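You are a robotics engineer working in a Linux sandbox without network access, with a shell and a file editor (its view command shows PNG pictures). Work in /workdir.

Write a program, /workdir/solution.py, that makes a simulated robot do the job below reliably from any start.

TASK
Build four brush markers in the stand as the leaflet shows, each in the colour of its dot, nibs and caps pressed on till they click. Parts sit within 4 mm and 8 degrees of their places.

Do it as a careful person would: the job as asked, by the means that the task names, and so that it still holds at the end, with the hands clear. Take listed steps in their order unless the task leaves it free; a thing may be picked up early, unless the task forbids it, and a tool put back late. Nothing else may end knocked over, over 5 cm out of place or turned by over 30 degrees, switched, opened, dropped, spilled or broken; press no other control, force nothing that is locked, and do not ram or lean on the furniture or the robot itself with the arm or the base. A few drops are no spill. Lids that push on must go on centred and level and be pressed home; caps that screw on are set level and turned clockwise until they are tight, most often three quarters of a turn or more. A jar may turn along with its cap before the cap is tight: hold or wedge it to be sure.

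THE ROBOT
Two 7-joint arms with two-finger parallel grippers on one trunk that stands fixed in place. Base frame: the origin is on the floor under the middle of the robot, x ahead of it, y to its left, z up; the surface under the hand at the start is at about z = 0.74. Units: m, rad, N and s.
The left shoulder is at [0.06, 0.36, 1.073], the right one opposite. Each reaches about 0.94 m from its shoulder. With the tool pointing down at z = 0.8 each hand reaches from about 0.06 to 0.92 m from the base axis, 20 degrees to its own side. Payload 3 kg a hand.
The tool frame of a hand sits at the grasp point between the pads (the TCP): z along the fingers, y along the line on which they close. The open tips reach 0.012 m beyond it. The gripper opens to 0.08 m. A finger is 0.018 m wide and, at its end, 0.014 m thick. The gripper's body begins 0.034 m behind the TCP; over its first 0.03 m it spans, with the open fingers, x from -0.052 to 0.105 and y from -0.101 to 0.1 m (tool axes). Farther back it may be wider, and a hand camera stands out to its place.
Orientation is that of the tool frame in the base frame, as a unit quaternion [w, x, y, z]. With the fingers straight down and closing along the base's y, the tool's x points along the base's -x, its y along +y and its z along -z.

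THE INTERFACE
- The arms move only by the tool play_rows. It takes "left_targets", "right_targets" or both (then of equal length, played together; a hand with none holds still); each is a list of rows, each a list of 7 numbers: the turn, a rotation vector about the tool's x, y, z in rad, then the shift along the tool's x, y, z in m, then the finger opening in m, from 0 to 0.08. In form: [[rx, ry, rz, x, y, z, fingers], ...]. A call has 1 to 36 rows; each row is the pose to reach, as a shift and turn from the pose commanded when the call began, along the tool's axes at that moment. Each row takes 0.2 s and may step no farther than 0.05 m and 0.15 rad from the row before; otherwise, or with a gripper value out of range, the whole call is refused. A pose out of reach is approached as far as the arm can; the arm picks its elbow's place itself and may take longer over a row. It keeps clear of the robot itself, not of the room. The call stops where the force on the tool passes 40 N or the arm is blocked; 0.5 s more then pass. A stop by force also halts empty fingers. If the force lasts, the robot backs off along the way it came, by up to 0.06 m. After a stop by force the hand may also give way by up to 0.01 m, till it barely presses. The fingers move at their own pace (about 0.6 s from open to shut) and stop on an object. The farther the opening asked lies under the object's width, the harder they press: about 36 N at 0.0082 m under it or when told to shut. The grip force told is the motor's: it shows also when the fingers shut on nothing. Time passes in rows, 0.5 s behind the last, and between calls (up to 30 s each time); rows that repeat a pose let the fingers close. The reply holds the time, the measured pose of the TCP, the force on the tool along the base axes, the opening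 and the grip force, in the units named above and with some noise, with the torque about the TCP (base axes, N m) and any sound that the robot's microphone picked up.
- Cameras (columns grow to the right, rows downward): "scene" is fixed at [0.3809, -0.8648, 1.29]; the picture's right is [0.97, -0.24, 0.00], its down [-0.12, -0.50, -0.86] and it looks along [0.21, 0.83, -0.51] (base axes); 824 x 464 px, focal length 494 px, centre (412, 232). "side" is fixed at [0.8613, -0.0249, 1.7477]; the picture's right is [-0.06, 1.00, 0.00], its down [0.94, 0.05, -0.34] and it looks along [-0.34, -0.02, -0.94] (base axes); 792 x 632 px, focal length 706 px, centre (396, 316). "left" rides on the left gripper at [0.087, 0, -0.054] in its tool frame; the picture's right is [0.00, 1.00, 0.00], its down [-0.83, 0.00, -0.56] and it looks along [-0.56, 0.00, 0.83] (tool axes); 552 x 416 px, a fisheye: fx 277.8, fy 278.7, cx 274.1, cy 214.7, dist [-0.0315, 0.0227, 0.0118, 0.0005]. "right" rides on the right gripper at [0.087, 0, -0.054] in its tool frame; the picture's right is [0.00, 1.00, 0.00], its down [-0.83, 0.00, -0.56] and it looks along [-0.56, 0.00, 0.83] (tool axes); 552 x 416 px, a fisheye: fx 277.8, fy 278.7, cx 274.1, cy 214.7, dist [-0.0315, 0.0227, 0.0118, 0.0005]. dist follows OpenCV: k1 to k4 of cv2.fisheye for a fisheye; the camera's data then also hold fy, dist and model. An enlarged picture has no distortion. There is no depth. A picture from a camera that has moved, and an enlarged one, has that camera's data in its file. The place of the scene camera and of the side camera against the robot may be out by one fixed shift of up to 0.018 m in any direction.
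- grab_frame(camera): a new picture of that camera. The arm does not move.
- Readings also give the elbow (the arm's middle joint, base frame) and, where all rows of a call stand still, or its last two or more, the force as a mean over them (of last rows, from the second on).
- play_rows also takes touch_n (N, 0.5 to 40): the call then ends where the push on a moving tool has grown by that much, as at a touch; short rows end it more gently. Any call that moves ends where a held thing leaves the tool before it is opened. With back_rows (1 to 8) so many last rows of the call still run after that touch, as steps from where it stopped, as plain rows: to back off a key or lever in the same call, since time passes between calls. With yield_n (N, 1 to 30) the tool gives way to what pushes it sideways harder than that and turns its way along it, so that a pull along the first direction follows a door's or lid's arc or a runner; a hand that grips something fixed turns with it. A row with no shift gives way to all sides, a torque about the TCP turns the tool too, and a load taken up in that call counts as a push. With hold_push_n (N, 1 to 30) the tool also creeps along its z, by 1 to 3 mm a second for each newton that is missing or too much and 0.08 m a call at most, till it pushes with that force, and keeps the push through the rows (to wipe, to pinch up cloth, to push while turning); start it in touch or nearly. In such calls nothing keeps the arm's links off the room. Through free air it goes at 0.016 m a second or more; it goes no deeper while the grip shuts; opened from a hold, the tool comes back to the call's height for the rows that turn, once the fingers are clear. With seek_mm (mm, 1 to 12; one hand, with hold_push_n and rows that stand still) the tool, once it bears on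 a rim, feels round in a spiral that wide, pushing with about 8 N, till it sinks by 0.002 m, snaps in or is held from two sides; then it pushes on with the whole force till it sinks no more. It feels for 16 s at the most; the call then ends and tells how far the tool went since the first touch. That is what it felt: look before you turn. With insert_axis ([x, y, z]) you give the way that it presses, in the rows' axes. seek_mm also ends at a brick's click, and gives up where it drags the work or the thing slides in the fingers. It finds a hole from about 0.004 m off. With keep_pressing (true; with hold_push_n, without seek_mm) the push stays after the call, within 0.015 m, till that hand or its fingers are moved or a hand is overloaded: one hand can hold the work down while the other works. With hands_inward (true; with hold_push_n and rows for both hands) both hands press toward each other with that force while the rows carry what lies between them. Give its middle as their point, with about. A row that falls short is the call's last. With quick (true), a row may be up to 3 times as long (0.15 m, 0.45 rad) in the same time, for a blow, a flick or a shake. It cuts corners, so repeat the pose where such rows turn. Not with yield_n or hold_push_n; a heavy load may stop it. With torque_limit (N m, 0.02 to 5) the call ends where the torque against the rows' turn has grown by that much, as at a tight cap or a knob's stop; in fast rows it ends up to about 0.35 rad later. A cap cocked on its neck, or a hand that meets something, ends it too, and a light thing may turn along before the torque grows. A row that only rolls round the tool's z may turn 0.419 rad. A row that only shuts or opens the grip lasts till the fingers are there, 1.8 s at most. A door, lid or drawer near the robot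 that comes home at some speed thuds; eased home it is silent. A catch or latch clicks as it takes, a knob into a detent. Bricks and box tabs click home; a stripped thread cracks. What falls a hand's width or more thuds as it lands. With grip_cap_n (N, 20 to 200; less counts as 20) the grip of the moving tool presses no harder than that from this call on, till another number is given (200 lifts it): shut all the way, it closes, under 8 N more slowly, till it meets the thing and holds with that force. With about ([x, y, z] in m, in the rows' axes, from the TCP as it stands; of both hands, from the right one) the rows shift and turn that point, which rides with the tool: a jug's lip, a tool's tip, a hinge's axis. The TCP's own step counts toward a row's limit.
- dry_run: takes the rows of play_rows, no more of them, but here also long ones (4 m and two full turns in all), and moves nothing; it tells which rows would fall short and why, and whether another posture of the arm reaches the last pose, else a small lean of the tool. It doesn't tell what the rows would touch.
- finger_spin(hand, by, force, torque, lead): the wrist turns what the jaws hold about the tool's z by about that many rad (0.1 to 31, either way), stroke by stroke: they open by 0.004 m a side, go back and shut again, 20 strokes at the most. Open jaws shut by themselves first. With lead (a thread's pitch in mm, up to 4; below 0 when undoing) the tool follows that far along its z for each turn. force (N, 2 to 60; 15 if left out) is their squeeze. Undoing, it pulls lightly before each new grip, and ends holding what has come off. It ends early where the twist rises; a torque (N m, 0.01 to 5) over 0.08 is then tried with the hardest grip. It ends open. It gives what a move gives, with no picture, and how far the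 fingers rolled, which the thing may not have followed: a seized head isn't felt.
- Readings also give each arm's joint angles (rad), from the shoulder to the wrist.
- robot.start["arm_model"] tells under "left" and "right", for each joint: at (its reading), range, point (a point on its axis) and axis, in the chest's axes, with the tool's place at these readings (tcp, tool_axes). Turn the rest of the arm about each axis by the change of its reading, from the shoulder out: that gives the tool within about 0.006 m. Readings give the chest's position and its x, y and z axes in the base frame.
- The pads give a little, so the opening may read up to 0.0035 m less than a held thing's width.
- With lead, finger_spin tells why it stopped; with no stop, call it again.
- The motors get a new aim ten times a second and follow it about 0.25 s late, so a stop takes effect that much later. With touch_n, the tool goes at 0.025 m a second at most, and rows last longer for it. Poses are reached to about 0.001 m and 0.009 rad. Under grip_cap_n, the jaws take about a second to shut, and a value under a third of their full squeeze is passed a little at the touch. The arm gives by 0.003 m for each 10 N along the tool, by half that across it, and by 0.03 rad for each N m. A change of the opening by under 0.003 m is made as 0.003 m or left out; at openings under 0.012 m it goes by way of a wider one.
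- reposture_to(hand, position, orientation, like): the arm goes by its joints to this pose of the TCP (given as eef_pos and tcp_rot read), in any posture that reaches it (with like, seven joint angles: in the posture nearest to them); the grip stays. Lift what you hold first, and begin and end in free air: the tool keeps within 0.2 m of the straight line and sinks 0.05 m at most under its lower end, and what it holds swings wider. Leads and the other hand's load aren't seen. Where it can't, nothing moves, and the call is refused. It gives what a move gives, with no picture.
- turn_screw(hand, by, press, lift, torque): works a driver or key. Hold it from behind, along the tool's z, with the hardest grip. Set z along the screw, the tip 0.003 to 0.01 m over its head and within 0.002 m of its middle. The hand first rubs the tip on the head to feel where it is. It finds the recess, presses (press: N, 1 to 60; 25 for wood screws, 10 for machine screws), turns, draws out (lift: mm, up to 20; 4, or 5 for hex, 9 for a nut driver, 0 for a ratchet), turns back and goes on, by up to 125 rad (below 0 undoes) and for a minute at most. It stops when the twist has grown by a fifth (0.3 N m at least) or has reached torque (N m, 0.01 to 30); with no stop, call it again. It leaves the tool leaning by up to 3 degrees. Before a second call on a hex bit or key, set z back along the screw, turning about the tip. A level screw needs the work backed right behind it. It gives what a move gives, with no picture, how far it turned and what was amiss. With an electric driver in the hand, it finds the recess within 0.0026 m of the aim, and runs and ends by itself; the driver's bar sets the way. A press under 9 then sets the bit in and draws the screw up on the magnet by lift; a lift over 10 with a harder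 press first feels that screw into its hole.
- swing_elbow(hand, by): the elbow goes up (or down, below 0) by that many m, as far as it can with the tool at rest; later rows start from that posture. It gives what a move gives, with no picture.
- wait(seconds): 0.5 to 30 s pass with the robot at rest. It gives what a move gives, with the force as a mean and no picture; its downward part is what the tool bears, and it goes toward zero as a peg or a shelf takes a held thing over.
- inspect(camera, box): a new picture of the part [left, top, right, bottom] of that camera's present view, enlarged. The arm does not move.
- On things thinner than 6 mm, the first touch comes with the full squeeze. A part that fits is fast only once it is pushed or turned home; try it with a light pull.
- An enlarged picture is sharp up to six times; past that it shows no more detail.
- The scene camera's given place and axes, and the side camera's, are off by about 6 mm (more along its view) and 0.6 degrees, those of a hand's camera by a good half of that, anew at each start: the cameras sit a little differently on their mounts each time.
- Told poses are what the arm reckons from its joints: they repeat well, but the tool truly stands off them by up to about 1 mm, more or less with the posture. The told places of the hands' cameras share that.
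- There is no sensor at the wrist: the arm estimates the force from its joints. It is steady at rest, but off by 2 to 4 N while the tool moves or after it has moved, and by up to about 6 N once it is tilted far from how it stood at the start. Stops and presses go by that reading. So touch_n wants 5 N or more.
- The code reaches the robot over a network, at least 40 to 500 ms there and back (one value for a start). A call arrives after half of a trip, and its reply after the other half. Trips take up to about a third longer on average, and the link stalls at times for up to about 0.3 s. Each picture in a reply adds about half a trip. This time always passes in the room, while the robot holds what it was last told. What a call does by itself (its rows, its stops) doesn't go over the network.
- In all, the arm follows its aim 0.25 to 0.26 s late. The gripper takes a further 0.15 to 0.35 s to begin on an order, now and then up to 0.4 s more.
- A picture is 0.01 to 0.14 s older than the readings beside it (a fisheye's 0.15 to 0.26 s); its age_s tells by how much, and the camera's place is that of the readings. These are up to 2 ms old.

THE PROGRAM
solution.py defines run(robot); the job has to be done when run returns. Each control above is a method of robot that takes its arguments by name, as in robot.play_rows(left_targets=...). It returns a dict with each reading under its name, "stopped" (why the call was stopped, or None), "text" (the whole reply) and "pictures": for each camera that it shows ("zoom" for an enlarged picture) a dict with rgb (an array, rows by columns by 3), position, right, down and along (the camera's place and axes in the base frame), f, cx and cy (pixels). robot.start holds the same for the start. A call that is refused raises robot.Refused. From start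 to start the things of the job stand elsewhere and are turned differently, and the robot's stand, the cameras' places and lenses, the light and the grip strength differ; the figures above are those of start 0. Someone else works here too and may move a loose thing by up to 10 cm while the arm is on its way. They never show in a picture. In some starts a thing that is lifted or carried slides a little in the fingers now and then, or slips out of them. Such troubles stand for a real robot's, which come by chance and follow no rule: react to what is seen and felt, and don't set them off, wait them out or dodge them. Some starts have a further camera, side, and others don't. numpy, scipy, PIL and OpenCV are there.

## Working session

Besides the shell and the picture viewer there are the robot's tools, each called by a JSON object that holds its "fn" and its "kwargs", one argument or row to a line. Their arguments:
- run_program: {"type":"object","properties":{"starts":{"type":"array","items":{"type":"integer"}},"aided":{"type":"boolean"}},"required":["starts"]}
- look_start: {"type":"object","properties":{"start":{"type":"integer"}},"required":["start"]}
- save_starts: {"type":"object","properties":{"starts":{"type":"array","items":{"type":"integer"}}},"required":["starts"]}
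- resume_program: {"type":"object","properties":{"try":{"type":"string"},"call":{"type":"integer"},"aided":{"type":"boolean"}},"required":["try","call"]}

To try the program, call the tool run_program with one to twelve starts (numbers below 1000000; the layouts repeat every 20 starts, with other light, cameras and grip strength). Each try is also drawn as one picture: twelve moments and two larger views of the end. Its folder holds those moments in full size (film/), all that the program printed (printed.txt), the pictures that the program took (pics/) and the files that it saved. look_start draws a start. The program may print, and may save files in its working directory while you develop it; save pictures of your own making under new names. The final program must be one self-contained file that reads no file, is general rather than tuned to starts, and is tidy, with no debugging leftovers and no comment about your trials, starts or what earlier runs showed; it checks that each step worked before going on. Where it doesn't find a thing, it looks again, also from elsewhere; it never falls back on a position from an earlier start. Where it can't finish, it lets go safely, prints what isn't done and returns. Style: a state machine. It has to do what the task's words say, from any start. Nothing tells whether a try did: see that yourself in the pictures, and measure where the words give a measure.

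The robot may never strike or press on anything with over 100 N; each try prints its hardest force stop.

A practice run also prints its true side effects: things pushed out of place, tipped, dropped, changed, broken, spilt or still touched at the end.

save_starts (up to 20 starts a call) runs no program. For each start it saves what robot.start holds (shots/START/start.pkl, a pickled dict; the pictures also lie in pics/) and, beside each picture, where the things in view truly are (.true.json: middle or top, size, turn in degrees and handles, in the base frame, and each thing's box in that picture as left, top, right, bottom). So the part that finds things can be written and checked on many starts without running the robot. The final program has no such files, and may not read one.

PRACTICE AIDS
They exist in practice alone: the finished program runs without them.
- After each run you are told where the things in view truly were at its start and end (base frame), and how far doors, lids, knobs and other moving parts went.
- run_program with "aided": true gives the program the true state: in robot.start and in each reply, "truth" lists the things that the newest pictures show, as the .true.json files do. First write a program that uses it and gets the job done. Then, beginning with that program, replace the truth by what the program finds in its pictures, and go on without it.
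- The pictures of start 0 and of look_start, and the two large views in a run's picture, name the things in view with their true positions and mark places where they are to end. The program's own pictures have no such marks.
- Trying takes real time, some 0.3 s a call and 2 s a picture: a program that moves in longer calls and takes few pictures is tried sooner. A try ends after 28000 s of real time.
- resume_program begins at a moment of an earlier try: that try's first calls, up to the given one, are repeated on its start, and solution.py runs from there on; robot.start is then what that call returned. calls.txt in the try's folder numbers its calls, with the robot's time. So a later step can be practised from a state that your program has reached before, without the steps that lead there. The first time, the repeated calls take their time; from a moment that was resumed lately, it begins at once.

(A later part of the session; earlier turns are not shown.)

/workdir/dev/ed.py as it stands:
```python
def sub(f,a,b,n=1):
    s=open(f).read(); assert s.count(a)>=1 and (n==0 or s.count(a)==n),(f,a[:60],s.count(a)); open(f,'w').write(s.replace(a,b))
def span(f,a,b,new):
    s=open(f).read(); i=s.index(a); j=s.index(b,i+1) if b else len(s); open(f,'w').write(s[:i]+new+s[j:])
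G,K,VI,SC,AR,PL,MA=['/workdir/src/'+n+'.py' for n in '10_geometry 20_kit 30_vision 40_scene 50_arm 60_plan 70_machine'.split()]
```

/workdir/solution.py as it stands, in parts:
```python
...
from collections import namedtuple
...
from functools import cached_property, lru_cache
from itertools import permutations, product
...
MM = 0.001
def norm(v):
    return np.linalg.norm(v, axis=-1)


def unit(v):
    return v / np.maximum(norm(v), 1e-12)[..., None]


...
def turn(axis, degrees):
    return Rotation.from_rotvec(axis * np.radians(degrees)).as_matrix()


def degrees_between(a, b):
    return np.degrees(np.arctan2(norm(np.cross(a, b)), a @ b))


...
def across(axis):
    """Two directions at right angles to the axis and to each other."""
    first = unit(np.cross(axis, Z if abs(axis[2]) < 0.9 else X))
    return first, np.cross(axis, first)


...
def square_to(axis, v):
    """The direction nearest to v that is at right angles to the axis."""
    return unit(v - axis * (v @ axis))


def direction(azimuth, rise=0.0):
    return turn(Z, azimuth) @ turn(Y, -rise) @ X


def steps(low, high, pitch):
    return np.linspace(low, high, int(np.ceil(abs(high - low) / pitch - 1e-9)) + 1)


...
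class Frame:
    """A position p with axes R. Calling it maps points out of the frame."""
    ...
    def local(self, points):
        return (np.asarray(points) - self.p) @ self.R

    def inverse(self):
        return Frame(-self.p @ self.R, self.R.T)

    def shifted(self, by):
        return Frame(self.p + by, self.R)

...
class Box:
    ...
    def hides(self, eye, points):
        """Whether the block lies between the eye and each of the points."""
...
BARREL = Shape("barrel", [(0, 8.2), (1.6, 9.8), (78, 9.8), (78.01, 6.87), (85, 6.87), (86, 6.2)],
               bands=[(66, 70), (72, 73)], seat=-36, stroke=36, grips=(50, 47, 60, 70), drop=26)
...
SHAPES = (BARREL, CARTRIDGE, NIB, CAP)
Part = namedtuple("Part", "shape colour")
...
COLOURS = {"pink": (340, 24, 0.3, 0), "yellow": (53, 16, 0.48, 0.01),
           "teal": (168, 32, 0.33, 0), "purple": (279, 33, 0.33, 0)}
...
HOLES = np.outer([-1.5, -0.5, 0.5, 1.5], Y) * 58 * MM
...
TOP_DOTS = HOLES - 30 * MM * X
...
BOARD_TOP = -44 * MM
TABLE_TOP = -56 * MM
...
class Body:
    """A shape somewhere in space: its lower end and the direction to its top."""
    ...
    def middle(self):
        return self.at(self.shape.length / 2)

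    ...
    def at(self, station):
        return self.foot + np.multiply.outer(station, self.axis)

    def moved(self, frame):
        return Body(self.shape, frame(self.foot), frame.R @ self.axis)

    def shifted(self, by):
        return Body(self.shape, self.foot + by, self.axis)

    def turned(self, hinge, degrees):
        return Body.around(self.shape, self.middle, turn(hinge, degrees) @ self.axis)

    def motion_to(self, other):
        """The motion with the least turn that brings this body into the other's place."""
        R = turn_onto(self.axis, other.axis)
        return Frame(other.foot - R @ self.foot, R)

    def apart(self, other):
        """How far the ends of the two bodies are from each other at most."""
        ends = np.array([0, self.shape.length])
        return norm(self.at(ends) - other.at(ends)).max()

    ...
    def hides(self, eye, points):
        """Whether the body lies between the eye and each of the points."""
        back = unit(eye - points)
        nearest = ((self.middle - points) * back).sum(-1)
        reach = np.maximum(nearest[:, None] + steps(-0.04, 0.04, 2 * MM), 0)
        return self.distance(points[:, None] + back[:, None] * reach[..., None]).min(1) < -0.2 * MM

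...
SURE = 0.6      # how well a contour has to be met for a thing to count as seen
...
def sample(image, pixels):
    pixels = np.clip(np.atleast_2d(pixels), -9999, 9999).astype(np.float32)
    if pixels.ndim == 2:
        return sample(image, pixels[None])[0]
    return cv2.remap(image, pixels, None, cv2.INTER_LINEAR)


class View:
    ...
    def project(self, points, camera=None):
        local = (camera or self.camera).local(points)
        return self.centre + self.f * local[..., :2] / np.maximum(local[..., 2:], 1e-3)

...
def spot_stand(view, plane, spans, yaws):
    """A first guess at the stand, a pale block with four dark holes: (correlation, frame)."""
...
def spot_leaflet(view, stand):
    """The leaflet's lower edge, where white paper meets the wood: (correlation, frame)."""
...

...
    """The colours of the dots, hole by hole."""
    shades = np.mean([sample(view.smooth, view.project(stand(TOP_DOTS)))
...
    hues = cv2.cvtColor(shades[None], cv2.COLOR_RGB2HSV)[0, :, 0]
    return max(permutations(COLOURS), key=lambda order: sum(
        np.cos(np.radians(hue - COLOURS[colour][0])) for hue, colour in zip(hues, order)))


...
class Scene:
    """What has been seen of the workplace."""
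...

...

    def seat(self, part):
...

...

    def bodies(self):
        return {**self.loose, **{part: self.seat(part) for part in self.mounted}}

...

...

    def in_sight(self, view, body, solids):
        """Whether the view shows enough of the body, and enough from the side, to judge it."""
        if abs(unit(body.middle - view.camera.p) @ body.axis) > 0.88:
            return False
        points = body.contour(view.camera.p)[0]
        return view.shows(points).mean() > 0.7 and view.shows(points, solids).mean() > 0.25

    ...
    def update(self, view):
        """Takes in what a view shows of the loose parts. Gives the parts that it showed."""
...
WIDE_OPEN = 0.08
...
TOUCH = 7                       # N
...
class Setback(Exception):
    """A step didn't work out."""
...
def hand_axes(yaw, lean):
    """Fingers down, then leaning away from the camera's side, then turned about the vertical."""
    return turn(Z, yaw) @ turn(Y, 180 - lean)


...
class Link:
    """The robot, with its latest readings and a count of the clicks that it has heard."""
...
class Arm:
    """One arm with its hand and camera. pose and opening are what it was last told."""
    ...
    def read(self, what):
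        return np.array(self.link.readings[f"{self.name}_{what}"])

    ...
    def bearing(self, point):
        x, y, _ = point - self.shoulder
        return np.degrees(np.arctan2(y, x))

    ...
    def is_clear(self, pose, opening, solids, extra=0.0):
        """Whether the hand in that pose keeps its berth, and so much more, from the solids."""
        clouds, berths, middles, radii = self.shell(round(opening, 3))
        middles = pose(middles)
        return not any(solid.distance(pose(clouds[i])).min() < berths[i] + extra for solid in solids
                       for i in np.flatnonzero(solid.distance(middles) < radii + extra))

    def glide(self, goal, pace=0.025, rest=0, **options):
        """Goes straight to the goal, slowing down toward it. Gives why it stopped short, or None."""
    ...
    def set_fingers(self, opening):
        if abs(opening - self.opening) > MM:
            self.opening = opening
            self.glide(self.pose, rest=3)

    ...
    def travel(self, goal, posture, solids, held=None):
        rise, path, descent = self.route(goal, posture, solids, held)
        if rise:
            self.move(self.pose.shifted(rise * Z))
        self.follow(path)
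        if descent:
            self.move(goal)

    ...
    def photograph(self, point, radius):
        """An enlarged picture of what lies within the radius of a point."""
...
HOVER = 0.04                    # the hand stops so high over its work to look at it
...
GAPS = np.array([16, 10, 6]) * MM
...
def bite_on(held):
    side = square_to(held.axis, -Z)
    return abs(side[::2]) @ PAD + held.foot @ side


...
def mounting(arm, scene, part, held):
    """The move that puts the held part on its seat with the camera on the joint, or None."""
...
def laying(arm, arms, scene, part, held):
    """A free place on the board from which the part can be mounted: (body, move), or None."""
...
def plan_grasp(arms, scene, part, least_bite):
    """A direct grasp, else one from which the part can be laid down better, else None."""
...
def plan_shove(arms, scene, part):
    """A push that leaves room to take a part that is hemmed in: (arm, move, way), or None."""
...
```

```bash
cd /workdir; cat > src/70_machine.py <<'EOF'
# -------------------------------------------------------- the state machine

PATIENCE = 10                   # setbacks with one part before its marker is given up
NUDGES = np.array(either_way(1.2, 2.4)) * MM

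# Sights of the workplace: the middle in the stand's frame, distance, radius and slant.
Sight = namedtuple("Sight", "middle distance radius slant")
SURVEY = [Sight((0.05, 0.273, 0.01), 0.22, 0.13, 58)] + [
    Sight((x, y, BOARD_TOP), 0.32, 0.17, 5)
    for y, xs in ((0.28, (-0.12, 0.1)), (0.04, (0.1, -0.13)), (-0.2, (-0.13, 0.1)), (-0.43, (0.1, -0.13)))
    for x in xs]


class Builder:
    """Each state does one step, checks it, and returns the state that comes next."""

    def __init__(self, robot):
        self.link = Link(robot)
        self.arms = [Arm(self.link, name) for name in ("right", "left")]
        self.arm = None             # the arm at work; the other one is parked
        self.scene = Scene()
        self.jobs = None            # the parts that are still to be mounted, in their order
        self.held = None            # the part in the fingers, in the tool's frame
        self.move = None            # the move that has been planned for it
        self.last_seen = None
        self.clicked = False
        self.setbacks = self.misses = self.detours = 0
        self.complaints = []

    def run(self):
        state = self.find_stand
        while state:
            try:
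                state = state()
            except Setback as setback:
                state = self.recover(setback)

    @property
    def part(self):
        return self.jobs[0]

    # Moving and looking

    def arms_for(self, point):
        return sorted(self.arms, key=lambda arm: norm(point - arm.shoulder) - 0.1 * (arm is self.arm))

    def park(self, arm):
        outward = np.sign(arm.shoulder[1])
        pose = Frame(arm.shoulder + [0.27, 0.2 * outward, 0.04], hand_axes(20 * outward, 0))
        if norm(arm.pose.p - pose.p) > 0.01:
            arm.travel(pose, arm.posture(pose), self.scene.solids())

    def use(self, arm):
        self.park(self.arms[arm is self.arms[0]])
        self.arm = arm

    def go_over(self, move, rise):
        self.arm.travel(move.pose.shifted(rise * Z), move.posture, self.scene.solids(), self.held)

    def look(self, arms, point, distance, radius, slant, swing=0, subject=None):
        """A picture of a point from about that slant and swing, with the subject in plain view."""
        solids = self.scene.solids()
        slants = sorted(range(5, 66, 10), key=lambda other: abs(other - slant))
        for arm, yaw, slant in product(arms, swing + np.array(either_way(35, 70)), slants):
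            yaw = yaw + 0.5 * arm.bearing(point)
            eye = point - distance * direction(yaw, slant - 90)
            R = hand_axes(yaw, 0.8 * slant - 18)
            pose = Frame(eye - R @ arm.mount.p, R)
            if subject and not self.scene.in_the_open(subject, eye):
                continue
            posture = arm.posture(pose)
            if posture is not None and arm.is_clear(pose, WIDE_OPEN, solids, 0.015):
                self.use(arm)
                arm.travel(pose, posture, solids, self.held)
                return arm.photograph(point, radius)
        return None

    def view_sight(self, sight, slant=0, swing=0):
        point = self.scene.stand(sight.middle)
        view = self.look(self.arms_for(point), point, sight.distance, sight.radius,
                         sight.slant + slant, swing)
        return self.scene.update(view) if view else {}

    def view_stand(self, arm, distance, slant, swing):
        """A view of the stand with the stand as it shows there, or None."""
        scene = self.scene
        view = self.look([arm], scene.stand.p, distance, 0.64 * distance, slant, swing)
        if not view:
            return None
        _, guess = spot_stand(view, scene.stand, (0.17, 0.25), either_way(*range(3, 19, 3)))
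        markers = [scene.seat(part).moved(guess * scene.stand.inverse()) for part in scene.mounted]
        stand, support = fit_stand(view, guess, markers)
        return (view, stand) if support > SURE else None

    def measure_held(self, view):
        """The held part as the view shows it, whether or not it has slid in the fingers."""
        expected = self.held.moved(view.tool)
        solids = self.scene.solids()
        support, body = fit_body(view, expected, self.part.colour, solids)
        if support < 0.8 or body.apart(expected) > 1.5 * MM:
            slid = [self.held.shifted(slide * MM * self.held.axis).moved(view.tool * Frame(R=turn(Y, tip)))
                    for slide in either_way(6, 12, 20) for tip in either_way(8, 20)]
            support, body = best_fit(view, slid, self.part.colour, solids)
            support, body = fit_body(view, body, self.part.colour, solids)
        if support < SURE:
            return None
        self.held = body.moved(view.tool.inverse())
        return body

    def measure_seat(self, view, solids):
        """The part's seat as the view shows the hole or the barrel under it, or None."""
        scene, part = self.scene, self.part
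        if part.shape is BARREL:
            stand, support = fit_stand(view, scene.stand, [*scene.bodies().values(), *solids])
            seat = scene.seat(part).moved(stand * scene.stand.inverse())
        else:
            base = Part(BARREL, part.colour)
            support, barrel = fit_body(view, scene.seat(base), part.colour, scene.solids(base) + solids)
            shift = barrel.at(BARREL.length) - scene.seat(base).at(BARREL.length)
            seat = scene.seat(part).shifted(shift)
        return seat if support > SURE else None

    def sink(self, pose):
        """Lowers the hand gently to a pose. Gives how far over it something was touched."""
        arm = self.arm
        if not arm.glide(pose, pace=3 * MM, touch_n=TOUCH):
            return 0.0
        if self.held and arm.read("opening") < 4 * MM:
            raise Setback("it slipped out of the fingers")
        arm.move(arm.pose.shifted(MM * Z))
        return arm.pose.p[2] - pose.p[2]

    def let_go(self, opening):
        self.last_seen = self.held.moved(self.arm.pose).middle
        self.held = None
        self.arm.set_fingers(opening)
        self.arm.move(self.arm.pose.shifted((HOVER + 5 * MM) * Z), pace=0.012)

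    # Getting ready

    def find_stand(self):
        for arm, x, z in product(self.arms, (0.6, 0.45, 0.75), (0.796, 0.766, 0.826)):
            plane = Frame([x, 0.15 * arm.shoulder[1], z])
            if view := self.look([arm], plane.p, 0.45, 0.33, 5):
                _, guess = spot_stand(view, plane, (0.33, 0.4), range(-45, 46, 3))
                stand, support = fit_stand(view, guess)
                if support > SURE:
                    self.scene.stand = stand
                    return self.calibrate
        raise Setback("the stand wasn't found")

    def calibrate(self):
        for arm in self.arms:
            sightings = [self.view_stand(arm, 0.22, slant, swing)
                         for slant, swing in ((45, 0), (20, -60), (5, 0), (20, 60))]
            sightings = [sighting for sighting in sightings if sighting]
            if len(sightings) < 3:
                raise Setback(f"the {arm.name} camera doesn't show the stand well")
            views, stands = zip(*sightings)
            self.scene.stand, arm.correction = calibrate(views, stands)
            self.scene.dots = read_dots(views, stands)
        return self.survey

    def survey(self):
        scene = self.scene
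        point = scene.stand([0.22, 0, TABLE_TOP])
        for slant in (25, 45):
            if not scene.leaflet and (view := self.look(self.arms_for(point), point, 0.45, 0.4, slant)):
                correlation, edge = spot_leaflet(view, scene.stand)
                scene.leaflet = edge if correlation > 0.5 else None
        for sight in SURVEY:
            self.view_sight(sight)
        self.jobs = [Part(shape, colour) for shape in SHAPES for colour in scene.dots]
        return self.next_part

    # Fetching a part

    def next_part(self):
        self.setbacks = self.misses = self.detours = 0
        self.last_seen, self.clicked = None, False
        return self.locate if self.jobs else self.finish

    def locate(self):
        scene, part = self.scene, self.part
        if part not in scene.loose:
            return self.search
        body = scene.loose[part]
        self.last_seen = body.middle
        view = self.look(self.arms_for(body.middle), body.middle, 0.22, 0.085,
                         55 if body.upright else 15, either_way(35)[self.setbacks % 3], part)
        if not view or part not in scene.update(view):
            scene.loose.pop(part, None)
            raise Setback("it wasn't where it had been seen")
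        return self.approach

    def search(self):
        sights = SURVEY
        if self.last_seen is not None:
            spot = self.scene.stand.local(self.last_seen) * [1, 1, 0] + BOARD_TOP * Z
            sights = [Sight(spot, 0.3, 0.16, 5), Sight(spot + 0.04 * Z, 0.26, 0.13, 50),
                      *sorted(SURVEY, key=lambda sight: norm(sight.middle - spot))]
        for (slant, swing), sight in product(((0, 0), (30, 45), (30, -45)), sights):
            if self.part in self.view_sight(sight, slant, swing):
                return self.locate
        return self.give_up("it wasn't found")

    def approach(self):
        scene, part = self.scene, self.part
        body = scene.loose[part]
        if scene.on_seat(part) and (self.clicked or not part.shape.clicks):
            return self.tick_off
        arms = self.arms_for(body.middle)
        plan = plan_grasp(arms, scene, part, 0.6)
        if not plan and (shove := plan_shove(arms, scene, part)):
            return lambda: self.shove(*shove)
        plan = plan or plan_grasp(arms, scene, part, 0)
        if not plan:
            raise Setback("no hand can get at it")
        arm, held, move = plan
        self.use(arm)
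        arm.set_fingers(move.opening)
        self.go_over(move, HOVER)
        arm.move(arm.pose)
        view = arm.photograph(body.middle, 0.06)
        if part not in scene.update(view):
            raise Setback("it was gone when the hand got there")
        planned, body = held.moved(move.pose), scene.loose[part]
        if body.axis @ planned.axis < 0 and part.shape.reversible:
            body = body.turned(across(body.axis)[0], 180)
        pose = planned.motion_to(body) * move.pose
        if body.apart(planned) > 6 * MM or not arm.is_clear(pose, move.opening, scene.solids(), -1.5 * MM):
            raise Setback("things lay differently when the hand got there")
        self.move = move._replace(pose=pose)
        return lambda: self.grasp(held)

    def shove(self, arm, move, way):
        self.count_detour()
        self.use(arm)
        arm.set_fingers(0)
        self.go_over(move, HOVER)
        if self.sink(move.pose) < 4 * MM:
            arm.glide(arm.pose.shifted(way), pace=2 * MM, touch_n=TOUCH)
            self.scene.loose[self.part] = self.scene.loose[self.part].shifted(way)
        arm.move(arm.pose.shifted(HOVER * Z - 2 * MM * unit(way)), pace=0.012)
        return self.locate

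    def grasp(self, held):
        arm, scene, part = self.arm, self.scene, self.part
        seated = scene.on_seat(part)
        if self.sink(self.move.pose) > 3.5 * MM:
            arm.move(self.move.pose.shifted(HOVER * Z))
            raise Setback("the fingers met something on the way down")
        arm.set_fingers(0)
        self.held = held
        if abs(arm.read("opening") + MM - 2 * part.shape.radius) > 2.5 * MM:
            self.let_go(self.move.opening)
            raise Setback("the fingers didn't close on it")
        del scene.loose[part]
        if seated:
            return self.press
        arm.move(arm.pose.shifted(HOVER * Z), pace=0.008)
        return self.carry

    def lay_down(self):
        arm = self.arm
        plan = laying(arm, self.arms_for(arm.pose.p), self.scene, self.part, self.held)
        if not plan:
            raise Setback("there is no place to lay it down")
        body, move = plan
        self.go_over(move, HOVER)
        self.sink(move.pose)
        self.scene.loose[self.part] = body
        self.let_go(move.opening)
        self.count_detour()
        return self.locate

    # Mounting it

    def carry(self):
        shape = self.part.shape
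        self.move = mounting(self.arm, self.scene, self.part, self.held)
        if not self.move:
            return self.lay_down
        self.drop = self.held.moved(self.move.pose).foot[2] - self.scene.seat(self.part).foot[2]
        self.go_over(self.move, shape.stroke + HOVER - self.drop)
        return self.align

    def align(self):
        arm, shape = self.arm, self.part.shape
        nudge = NUDGES[self.misses % len(NUDGES)] * square_to(Z, arm.pose.R[:, 2])
        arm.move(arm.pose)
        for _ in range(4):
            top, bottom = self.held.moved(arm.pose).at(shape.length), self.scene.hole(self.part)
            view = arm.photograph((top + bottom) / 2, norm(top - bottom) / 2 + 0.03 * (shape is BARREL))
            before = self.held
            body = self.measure_held(view)
            if not body:
                return self.lay_down
            if self.held.apart(before) > 3 * MM:
                self.count_detour()
                return self.carry
            seat = self.measure_seat(view, [body])
            if not seat:
                return self.refind_stand
            ready = seat.shifted((shape.stroke + 4 * MM) * Z + nudge)
            arm.move(body.motion_to(ready) * arm.pose, pace=0.008, rest=2)
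            if shape is BARREL or body.apart(ready) < 2 * MM:
                return self.insert
        raise Setback("it couldn't be lined up")

    def refind_stand(self):
        for slant, swing in ((5, 0), (25, 40), (25, -40)):
            if sighting := self.view_stand(self.arm, 0.34, slant, swing):
                self.scene.stand = sighting[1]
                break
        raise Setback("its seat wasn't where it had been seen")

    def insert(self):
        arm, shape = self.arm, self.part.shape
        ready, clicks = arm.pose, self.link.clicks
        short = self.sink(ready.shifted((self.drop - shape.stroke - 4 * MM) * Z))
        self.clicked = self.link.clicks > clicks
        if short > 5 * MM and not self.clicked:
            self.misses += 1
            arm.move(ready.shifted(HOVER / 2 * Z), pace=0.008)
            raise Setback("it didn't go in")
        return self.press if shape.clicks and not self.clicked else self.release

    def press(self):
        arm = self.arm
        resting, clicks = arm.pose, self.link.clicks
        for depth in steps(3 * MM, 18 * MM, 1.5 * MM):
            stopped = arm.glide(resting.shifted(-depth * Z), pace=MM)
            self.clicked = self.link.clicks > clicks
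            if self.clicked or stopped:
                break
        arm.glide(resting.shifted(-MM * Z), pace=4 * MM)
        return self.release

    def release(self):
        self.scene.loose[self.part] = self.scene.seat(self.part)
        self.let_go(self.move.opening)
        return self.check

    def check(self):
        scene, part = self.scene, self.part
        view = self.arm.photograph(scene.hole(part) + 0.045 * Z, 0.055)
        support, body = fit_body(view, scene.seat(part), part.colour, scene.solids(part))
        if support > SURE:
            scene.loose[part] = body
        if support < SURE or not scene.on_seat(part):
            raise Setback("it doesn't sit in its place")
        if part.shape.clicks and not self.clicked:
            raise Setback("it didn't click")
        return self.tick_off

    def tick_off(self):
        del self.scene.loose[self.part]
        self.scene.mounted.add(self.jobs.pop(0))
        return self.next_part

    # Trouble, and the end

    def count_detour(self):
        self.detours += 1
        if self.detours > PATIENCE:
            raise Setback("it couldn't be got into a good grip")

    def recover(self, setback):
        self.setbacks += 1
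        if self.jobs is None:
            self.complaints = [str(setback)] * (self.setbacks > 2)
            return self.finish if self.complaints else self.find_stand
        if self.held and self.arm.read("opening") < 4 * MM:
            self.last_seen, self.held = self.arm.pose.p, None
        if self.setbacks > PATIENCE + 2 * bool(self.held):
            return self.give_up(setback)
        if self.held:
            return self.lay_down if self.setbacks >= PATIENCE else self.carry
        return self.locate

    def give_up(self, reason):
        """Leaves out the rest of this part's marker."""
        shape, colour = self.part
        self.complaints.append(f"the {colour} {shape.name}: {reason}")
        self.jobs = [part for part in self.jobs if part.colour != colour]
        return self.set_down if self.held else self.next_part

    def set_down(self):
        """Lowers the held part on the spot till it touches, and lets it go."""
        with suppress(Setback):
            self.sink(self.arm.pose.shifted(-0.3 * Z))
        with suppress(Setback):
            self.let_go(2 * self.held.shape.radius + GAPS[-1])
        return self.next_part

    def finish(self):
        for arm in self.arms:
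            try:
                self.park(arm)
            except Setback as setback:
                self.complaints.append(str(setback))
        for colour in COLOURS:
            missing = [shape.name for shape in SHAPES if Part(shape, colour) not in self.scene.mounted]
            print(f"Not done: the {colour} marker lacks its {', '.join(missing)}." if missing
                  else f"The {colour} marker is built.")
        for complaint in self.complaints:
            print(f"Trouble: {complaint}.")


def run(robot):
    Builder(robot).run()
EOF
python3 - <<'EOF'
exec(open('dev/ed.py').read())
sub(G,'from functools','from contextlib import suppress\nfrom functools')
span(VI,'def read_dots','    hues = ','''def read_dots(views, stands):
    """The colours of the dots, hole by hole."""
    shades = np.mean([sample(view.smooth, view.project(stand(TOP_DOTS)))
                      for view, stand in zip(views, stands)], 0)
''')
span(SC,'    def seat(self','    def bodies','''    def hole(self, part):
        return self.stand(HOLES[self.dots.index(part.colour)])

    def seat(self, part):
        return Body(part.shape, self.hole(part) + part.shape.seat * Z, Z)

    def on_seat(self, part):
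        body, seat = self.loose[part], self.seat(part)
        return norm(body.middle - seat.middle) < 4 * MM and degrees_between(body.axis, Z) < 6

''')
sub(SC,'''    def in_sight(self''','''    def in_the_open(self, part, eye):
        points = self.loose[part].at(steps(0.3, 1, 0.1) * part.shape.length)
        return np.any([solid.hides(eye, points) for solid in self.solids(part)], 0).mean() < 0.2

    def in_sight(self''')
EOF
cat > dev/wrap.py <<'EOF'


# ---- dev wrapper
import pickle as _pk, time as _tm, traceback as _tb
_LOG=[]; _REC=[]; _B=[None]
def _log(*a):
    b=_B[0]; _LOG.append(f"{b.link.readings['clock']:6.1f} #{len(_REC):<3} "+' '.join(map(str,a)))
def _mm(v): return np.round(np.asarray(v)*1e3,1).tolist()
def _true(part):
    for c,a,r in _REC[::-1][:3]:
        for t in (r.get('truth') or []) if isinstance(r,dict) else []:
            if part.colour in t['name'] and part.shape.name in t['name']: return t
class _Rec:
    def __init__(s,robot): s.r=robot; s.start=robot.start; s.Refused=robot.Refused
    def __getattr__(s,n):
        def f(**k):
            try: r=getattr(s.r,n)(**k)
            except s.Refused as e: _REC.append((n,k,str(e))); raise
            d={x:v for x,v in r.items() if x!='pictures'}
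            if n=='inspect': d['pictures']={c:{**p,'rgb':cv2.imencode('.png',p['rgb'])[1]} for c,p in r['pictures'].items()}
            _REC.append((n,k,d))
            if r.get('stopped') or r.get('heard'):
                b=_B[0]; _log('   ',n,'stopped:',str(r.get('stopped'))[:90],'heard:',r.get('heard'),'F',r.get(b.arm.name+'_contact_force') if b.arm else '')
            return r
        return f
def _trace(cls,name,fmt):
    f=getattr(cls,name)
    def g(self,*a,**k):
        r=f(self,*a,**k); _log('   ',fmt(self,a,r)); return r
    setattr(cls,name,g)
def _state(name):
    f=getattr(Builder,name)
    def g(self,*a):
        _log(name.upper(),(f'{self.part.colour} {self.part.shape.name}' if self.jobs and name in('next_part','recover') else ''),a[0] if name in('recover','give_up') else '')
        return f(self,*a)
    setattr(Builder,name,g)
for _n in 'find_stand calibrate survey next_part locate search approach shove grasp lay_down carry align refind_stand insert press release check recover give_up set_down finish review'.split():
    if hasattr(Builder,_n): _state(_n)
_S=[0]; _fb=fit_body; _fs=fit_stand; _bf=best_fit; _BF=[]
def fit_body(*a,**k): r=_fb(*a,**k); _S[0]=round(float(r[0]),2); return r
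def fit_stand(*a): r=_fs(*a); _S[0]=round(float(r[1]),2); return r
def best_fit(*a):
    r=_bf(*a)
    if r[1] is not None and r[0]>.4: _BF.append(f'{a[2][:2]}.{r[1].shape.name[:3]}{r[0]*100:.0f}')
    return r
def _vs(part,b):
    t=_true(part); return '' if not t or b is None else f"vs truth {_mm(b.middle-t['centre'])} {degrees_between(b.axis,Z)-t['tilt']:.0f}deg"
def _upd(s,a,r):
    b=_B[0]; o=' '.join(_BF); _BF.clear(); return f"{b.arm.name[0]} saw {o} "+(_vs(b.part,r.get(b.part)) if b.jobs else '')
def _tilt(h): return f'tilt {np.degrees(np.arctan2(-h.axis[0],-h.axis[2])):.1f} st {-h.foot@h.axis*1e3:.1f} bite {bite_on(h)*1e3:.1f} y {h.middle[1]*1e3:.1f}'
_trace(Scene,'update',_upd)
_trace(Builder,'view_stand',lambda s,a,r:f"stand {_S[0]} {r and _mm(r[1].p)}")
_trace(Builder,'measure_held',lambda s,a,r:f"held {_S[0]} {_tilt(s.held)} {_vs(s.part,r)}")
_trace(Builder,'measure_seat',lambda s,a,r:f"seat {_S[0]} {r and _mm(r.foot-s.scene.seat(s.part).foot)} held-seat {r and _mm(a[1][0].foot-r.foot-s.part.shape.stroke*Z)}")
_trace(Builder,'grasp',lambda s,a,r:f"{s.arm.name} got {_tilt(s.held)} open {s.arm.read('opening')} q {s.arm.read('joint angles').round(1).tolist()}")
_trace(Builder,'sink',lambda s,a,r:f"sink short {r*1e3:.1f} F {s.arm.read('contact_force').tolist()}")
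_trace(Scene,'on_seat',lambda s,a,r:f"on_seat {r} {_S[0]} {_mm(s.loose[a[0]].middle-s.seat(a[0]).middle)}")
_trace(Arm,'route',lambda s,a,r:f"route {s.name[0]} up {r[0]:.2f} down {r[2]:.2f} dq {abs(r[1][-1]-r[1][0]).max():.1f}")
def run(robot):
    b=_B[0]=Builder(_Rec(robot)); t=_tm.time()
    try: b.run()
    except BaseException: _log(_tb.format_exc())
    _log(f'END real {_tm.time()-t:.0f} cpu {_tm.process_time():.0f}')
    if not hasattr(robot,'replaying'):
        open('log.txt','w').write('\n'.join(_LOG)+'\n'); _pk.dump((robot.start,_REC),open('rec.pkl','wb'))
EOF
cat > dev/build.sh <<'EOF'
#!/bin/sh
# build.sh [dev]: concatenates src into solution.py
cd /workdir; cat src/*.py > solution.py; [ "$1" = dev ] && cat dev/wrap.py $2 >> solution.py; python3 -c "import ast;ast.parse(open('solution.py').read())"; wc -l solution.py
EOF
sed -i "s/if not hasattr(robot,'replaying'):/if type(robot).__name__!='Replay':/" dev/wrap.py
chmod +x dev/build.sh; dev/build.sh dev
```

```text
1679 solution.py
```

```bash
cd /workdir; cat /tmp/bash_jobs.1000/bc2871534010/stdout | tail -50; cat /tmp/bash_jobs.1000/bc2871534010/stderr | tail; cat out/p1a.txt out/p1b.txt; wc -l src/*
```

```text
0 | | r,r r6,SHOVE20@0(3s) r*,SHOVE20@0(4s) r | r,r r,r r,r r,r | 13s 
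2 | | r,r6 r,r6 r,r r,r | r,r6 r,r* r,r r*,r | 6s 
4 | | r,r r*,r6 r r6,SHOVE20@60(12s) | r,r r,r12 r,r12 r,r | 17s 
6 | | r,r r* l,l SHOVE55@90(87s),SHOVE35@90(53s) | r,r-6 r,r SHOVE35@60(32s),SHOVE35@120(37s) r,r | 210s 
8 | | r*,r r,r r,r SHOVE20@120(17s),SHOVE55@90(62s) | r,r r*,r r,r12 r,r | 84s 
10 | | r6,r-6 r,r r*,r6 l,l* | l,l* r10 r,r6 r,r12 | 5s 
12 | | r,r* r,r r,r SHOVE20@30(7s),r6 | r6,r12 r,r r,r r,r12 | 10s 
14 | | r,r r,r* r,r-6 r,r | r-12,r l,l FAIL(36s),FAIL(35s) r6,SHOVE20@60(2s) | 76s 
16 | | r*,r* SHOVE90@30(73s),FAIL(79s) r,r r*,r* | SHOVE35@120(33s),SHOVE35@60(22s) r,r r,r* r,r | 210s 
18 | | r,r* r,SHOVE20@0(4s) r,r SHOVE20@90(15s),SHOVE20@30(6s) | r*,r r,r r,r r,r | 36s 
1 | | r,r r,r r6,r-6 r*,r | r,r-12 r,r* r,r r*,r* | 7s 
3 | | r*,SHOVE20@30(5s) r,r r,r r,r | r-6,SHOVE20@150(25s) r-12,r12 SHOVE20@180(19s),SHOVE20@0(4s) r,r | 57s 
5 | | r-6,r r,r r,r r*,r* | r,r l*,l l-12,SHOVE35@150(37s) l*,l* | 45s 
7 | | r,r l,l6 r,r r,r | r-6,r r,r12 r*,r r,r | 4s 
9 | | r,r l,l6 r,r r,r | r*,r r* r*,r r,r | 6s 
11 | | r,r r,r r,r r*,r | r,r r,r12 r,r r,r | 3s 
13 | | r,r l*,l r,r r*,r | l,l-6 r,r r,r r,r | 4s 
15 | | SHOVE20@150(12s),SHOVE20@60(6s) l,l* r6 l*,l | r,r r,r r,r r,r | 22s 
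17 | | l6,SHOVE20@120(18s) r SHOVE55@30(34s),r* SHOVE20@150(9s),SHOVE20@30(7s) | l6,l l*,l r,r r,r | 71s 
19 | | SHOVE55@150(52s),SHOVE90@30(38s) r,r SHOVE20@120(5s),r* r,r | r*,r r,r r,r r,r | 100s 
0 | | r,r r6,SHOVE20@0(3s) r*,SHOVE20@0(4s) r | r,r r,r r,r r,r | 13s leaf 0.80 [0.2  0.05] 7.0
2 | | r,r6 r,r6 r,r r,r | r,r6 r,r* r,r r*,r | 6s leaf 0.89 [ 0.22 -0.  ] 6.0
4 | | r,r r*,r6 r r6,SHOVE20@60(12s) | r,r r,r12 r,r12 r,r | 17s leaf 0.81 [0.18 0.01] 6.0
6 | | r,r r* l,l SHOVE55@90(87s),SHOVE35@90(53s) | r,r-6 r,r SHOVE35@60(32s),SHOVE35@120(37s) r,r | 210s leaf 0.87 [0.22 0.02] 13.0
8 | | r*,r r,r r,r SHOVE20@120(17s),SHOVE55@90(62s) | r,r r*,r r,r12 r,r | 84s leaf 0.79 [0.19 0.09] 3.0
10 | | r6,r-6 r,r r*,r6 l,l* | l,l* r10 r,r6 r,r12 | 5s leaf 0.86 [ 0.18 -0.1 ] -3.0
12 | | r,r* r,r r,r SHOVE20@30(7s),r6 | r6,r12 r,r r,r r,r12 | 10s leaf 0.68 [0.21 0.06] -4.0
14 | | r,r r,r* r,r-6 r,r | r-12,r l,l FAIL(36s),FAIL(35s) r6,SHOVE20@60(2s) | 76s leaf 0.88 [0.22 0.05] 2.0
16 | | r*,r* SHOVE90@30(73s),FAIL(79s) r,r r*,r* | SHOVE35@120(33s),SHOVE35@60(22s) r,r r,r* r,r | 210s leaf 0.87 [0.22 0.05] -9.0
18 | | r,r* r,SHOVE20@0(4s) r,r SHOVE20@90(15s),SHOVE20@30(6s) | r*,r r,r r,r r,r | 36s leaf 0.55 [0.21 0.12] -4.0
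1 | | r,r r,r r6,r-6 r*,r | r,r-12 r,r* r,r r*,r* | 7s leaf 0.87 [ 0.23 -0.12] 5.0
3 | | r*,SHOVE20@30(5s) r,r r,r r,r | r-6,SHOVE20@150(25s) r-12,r12 SHOVE20@180(19s),SHOVE20@0(4s) r,r | 57s leaf 0.87 [ 0.24 -0.02] 5.0
5 | | r-6,r r,r r,r r*,r* | r,r l*,l l-12,SHOVE35@150(37s) l*,l* | 45s leaf 0.86 [0.2  0.06] 8.0
7 | | r,r l,l6 r,r r,r | r-6,r r,r12 r*,r r,r | 4s leaf 0.80 [ 0.21 -0.1 ] 11.0
9 | | r,r l,l6 r,r r,r | r*,r r* r*,r r,r | 6s leaf 0.80 [ 0.23 -0.01] 15.0
11 | | r,r r,r r,r r*,r | r,r r,r12 r,r r,r | 3s leaf 0.86 [ 0.21 -0.15] 3.0
13 | | r,r l*,l r,r r*,r | l,l-6 r,r r,r r,r | 4s leaf 0.79 [0.2  0.04] -5.0
15 | | SHOVE20@150(12s),SHOVE20@60(6s) l,l* r6 l*,l | r,r r,r r,r r,r | 22s leaf 0.88 [0.22 0.06] -11.0
17 | | l6,SHOVE20@120(18s) r SHOVE55@30(34s),r* SHOVE20@150(9s),SHOVE20@30(7s) | l6,l l*,l r,r r,r | 71s leaf 0.85 [ 0.22 -0.08] 13.0
19 | | SHOVE55@150(52s),SHOVE90@30(38s) r,r SHOVE20@120(5s),r* r,r | r*,r r,r r,r r,r | 100s leaf 0.83 [ 0.18 -0.01] 3.0
  135 src/10_geometry.py
  189 src/20_kit.py
  324 src/30_vision.py
  114 src/40_scene.py
  256 src/50_arm.py
  184 src/60_plan.py
  412 src/70_machine.py
 1614 total
```

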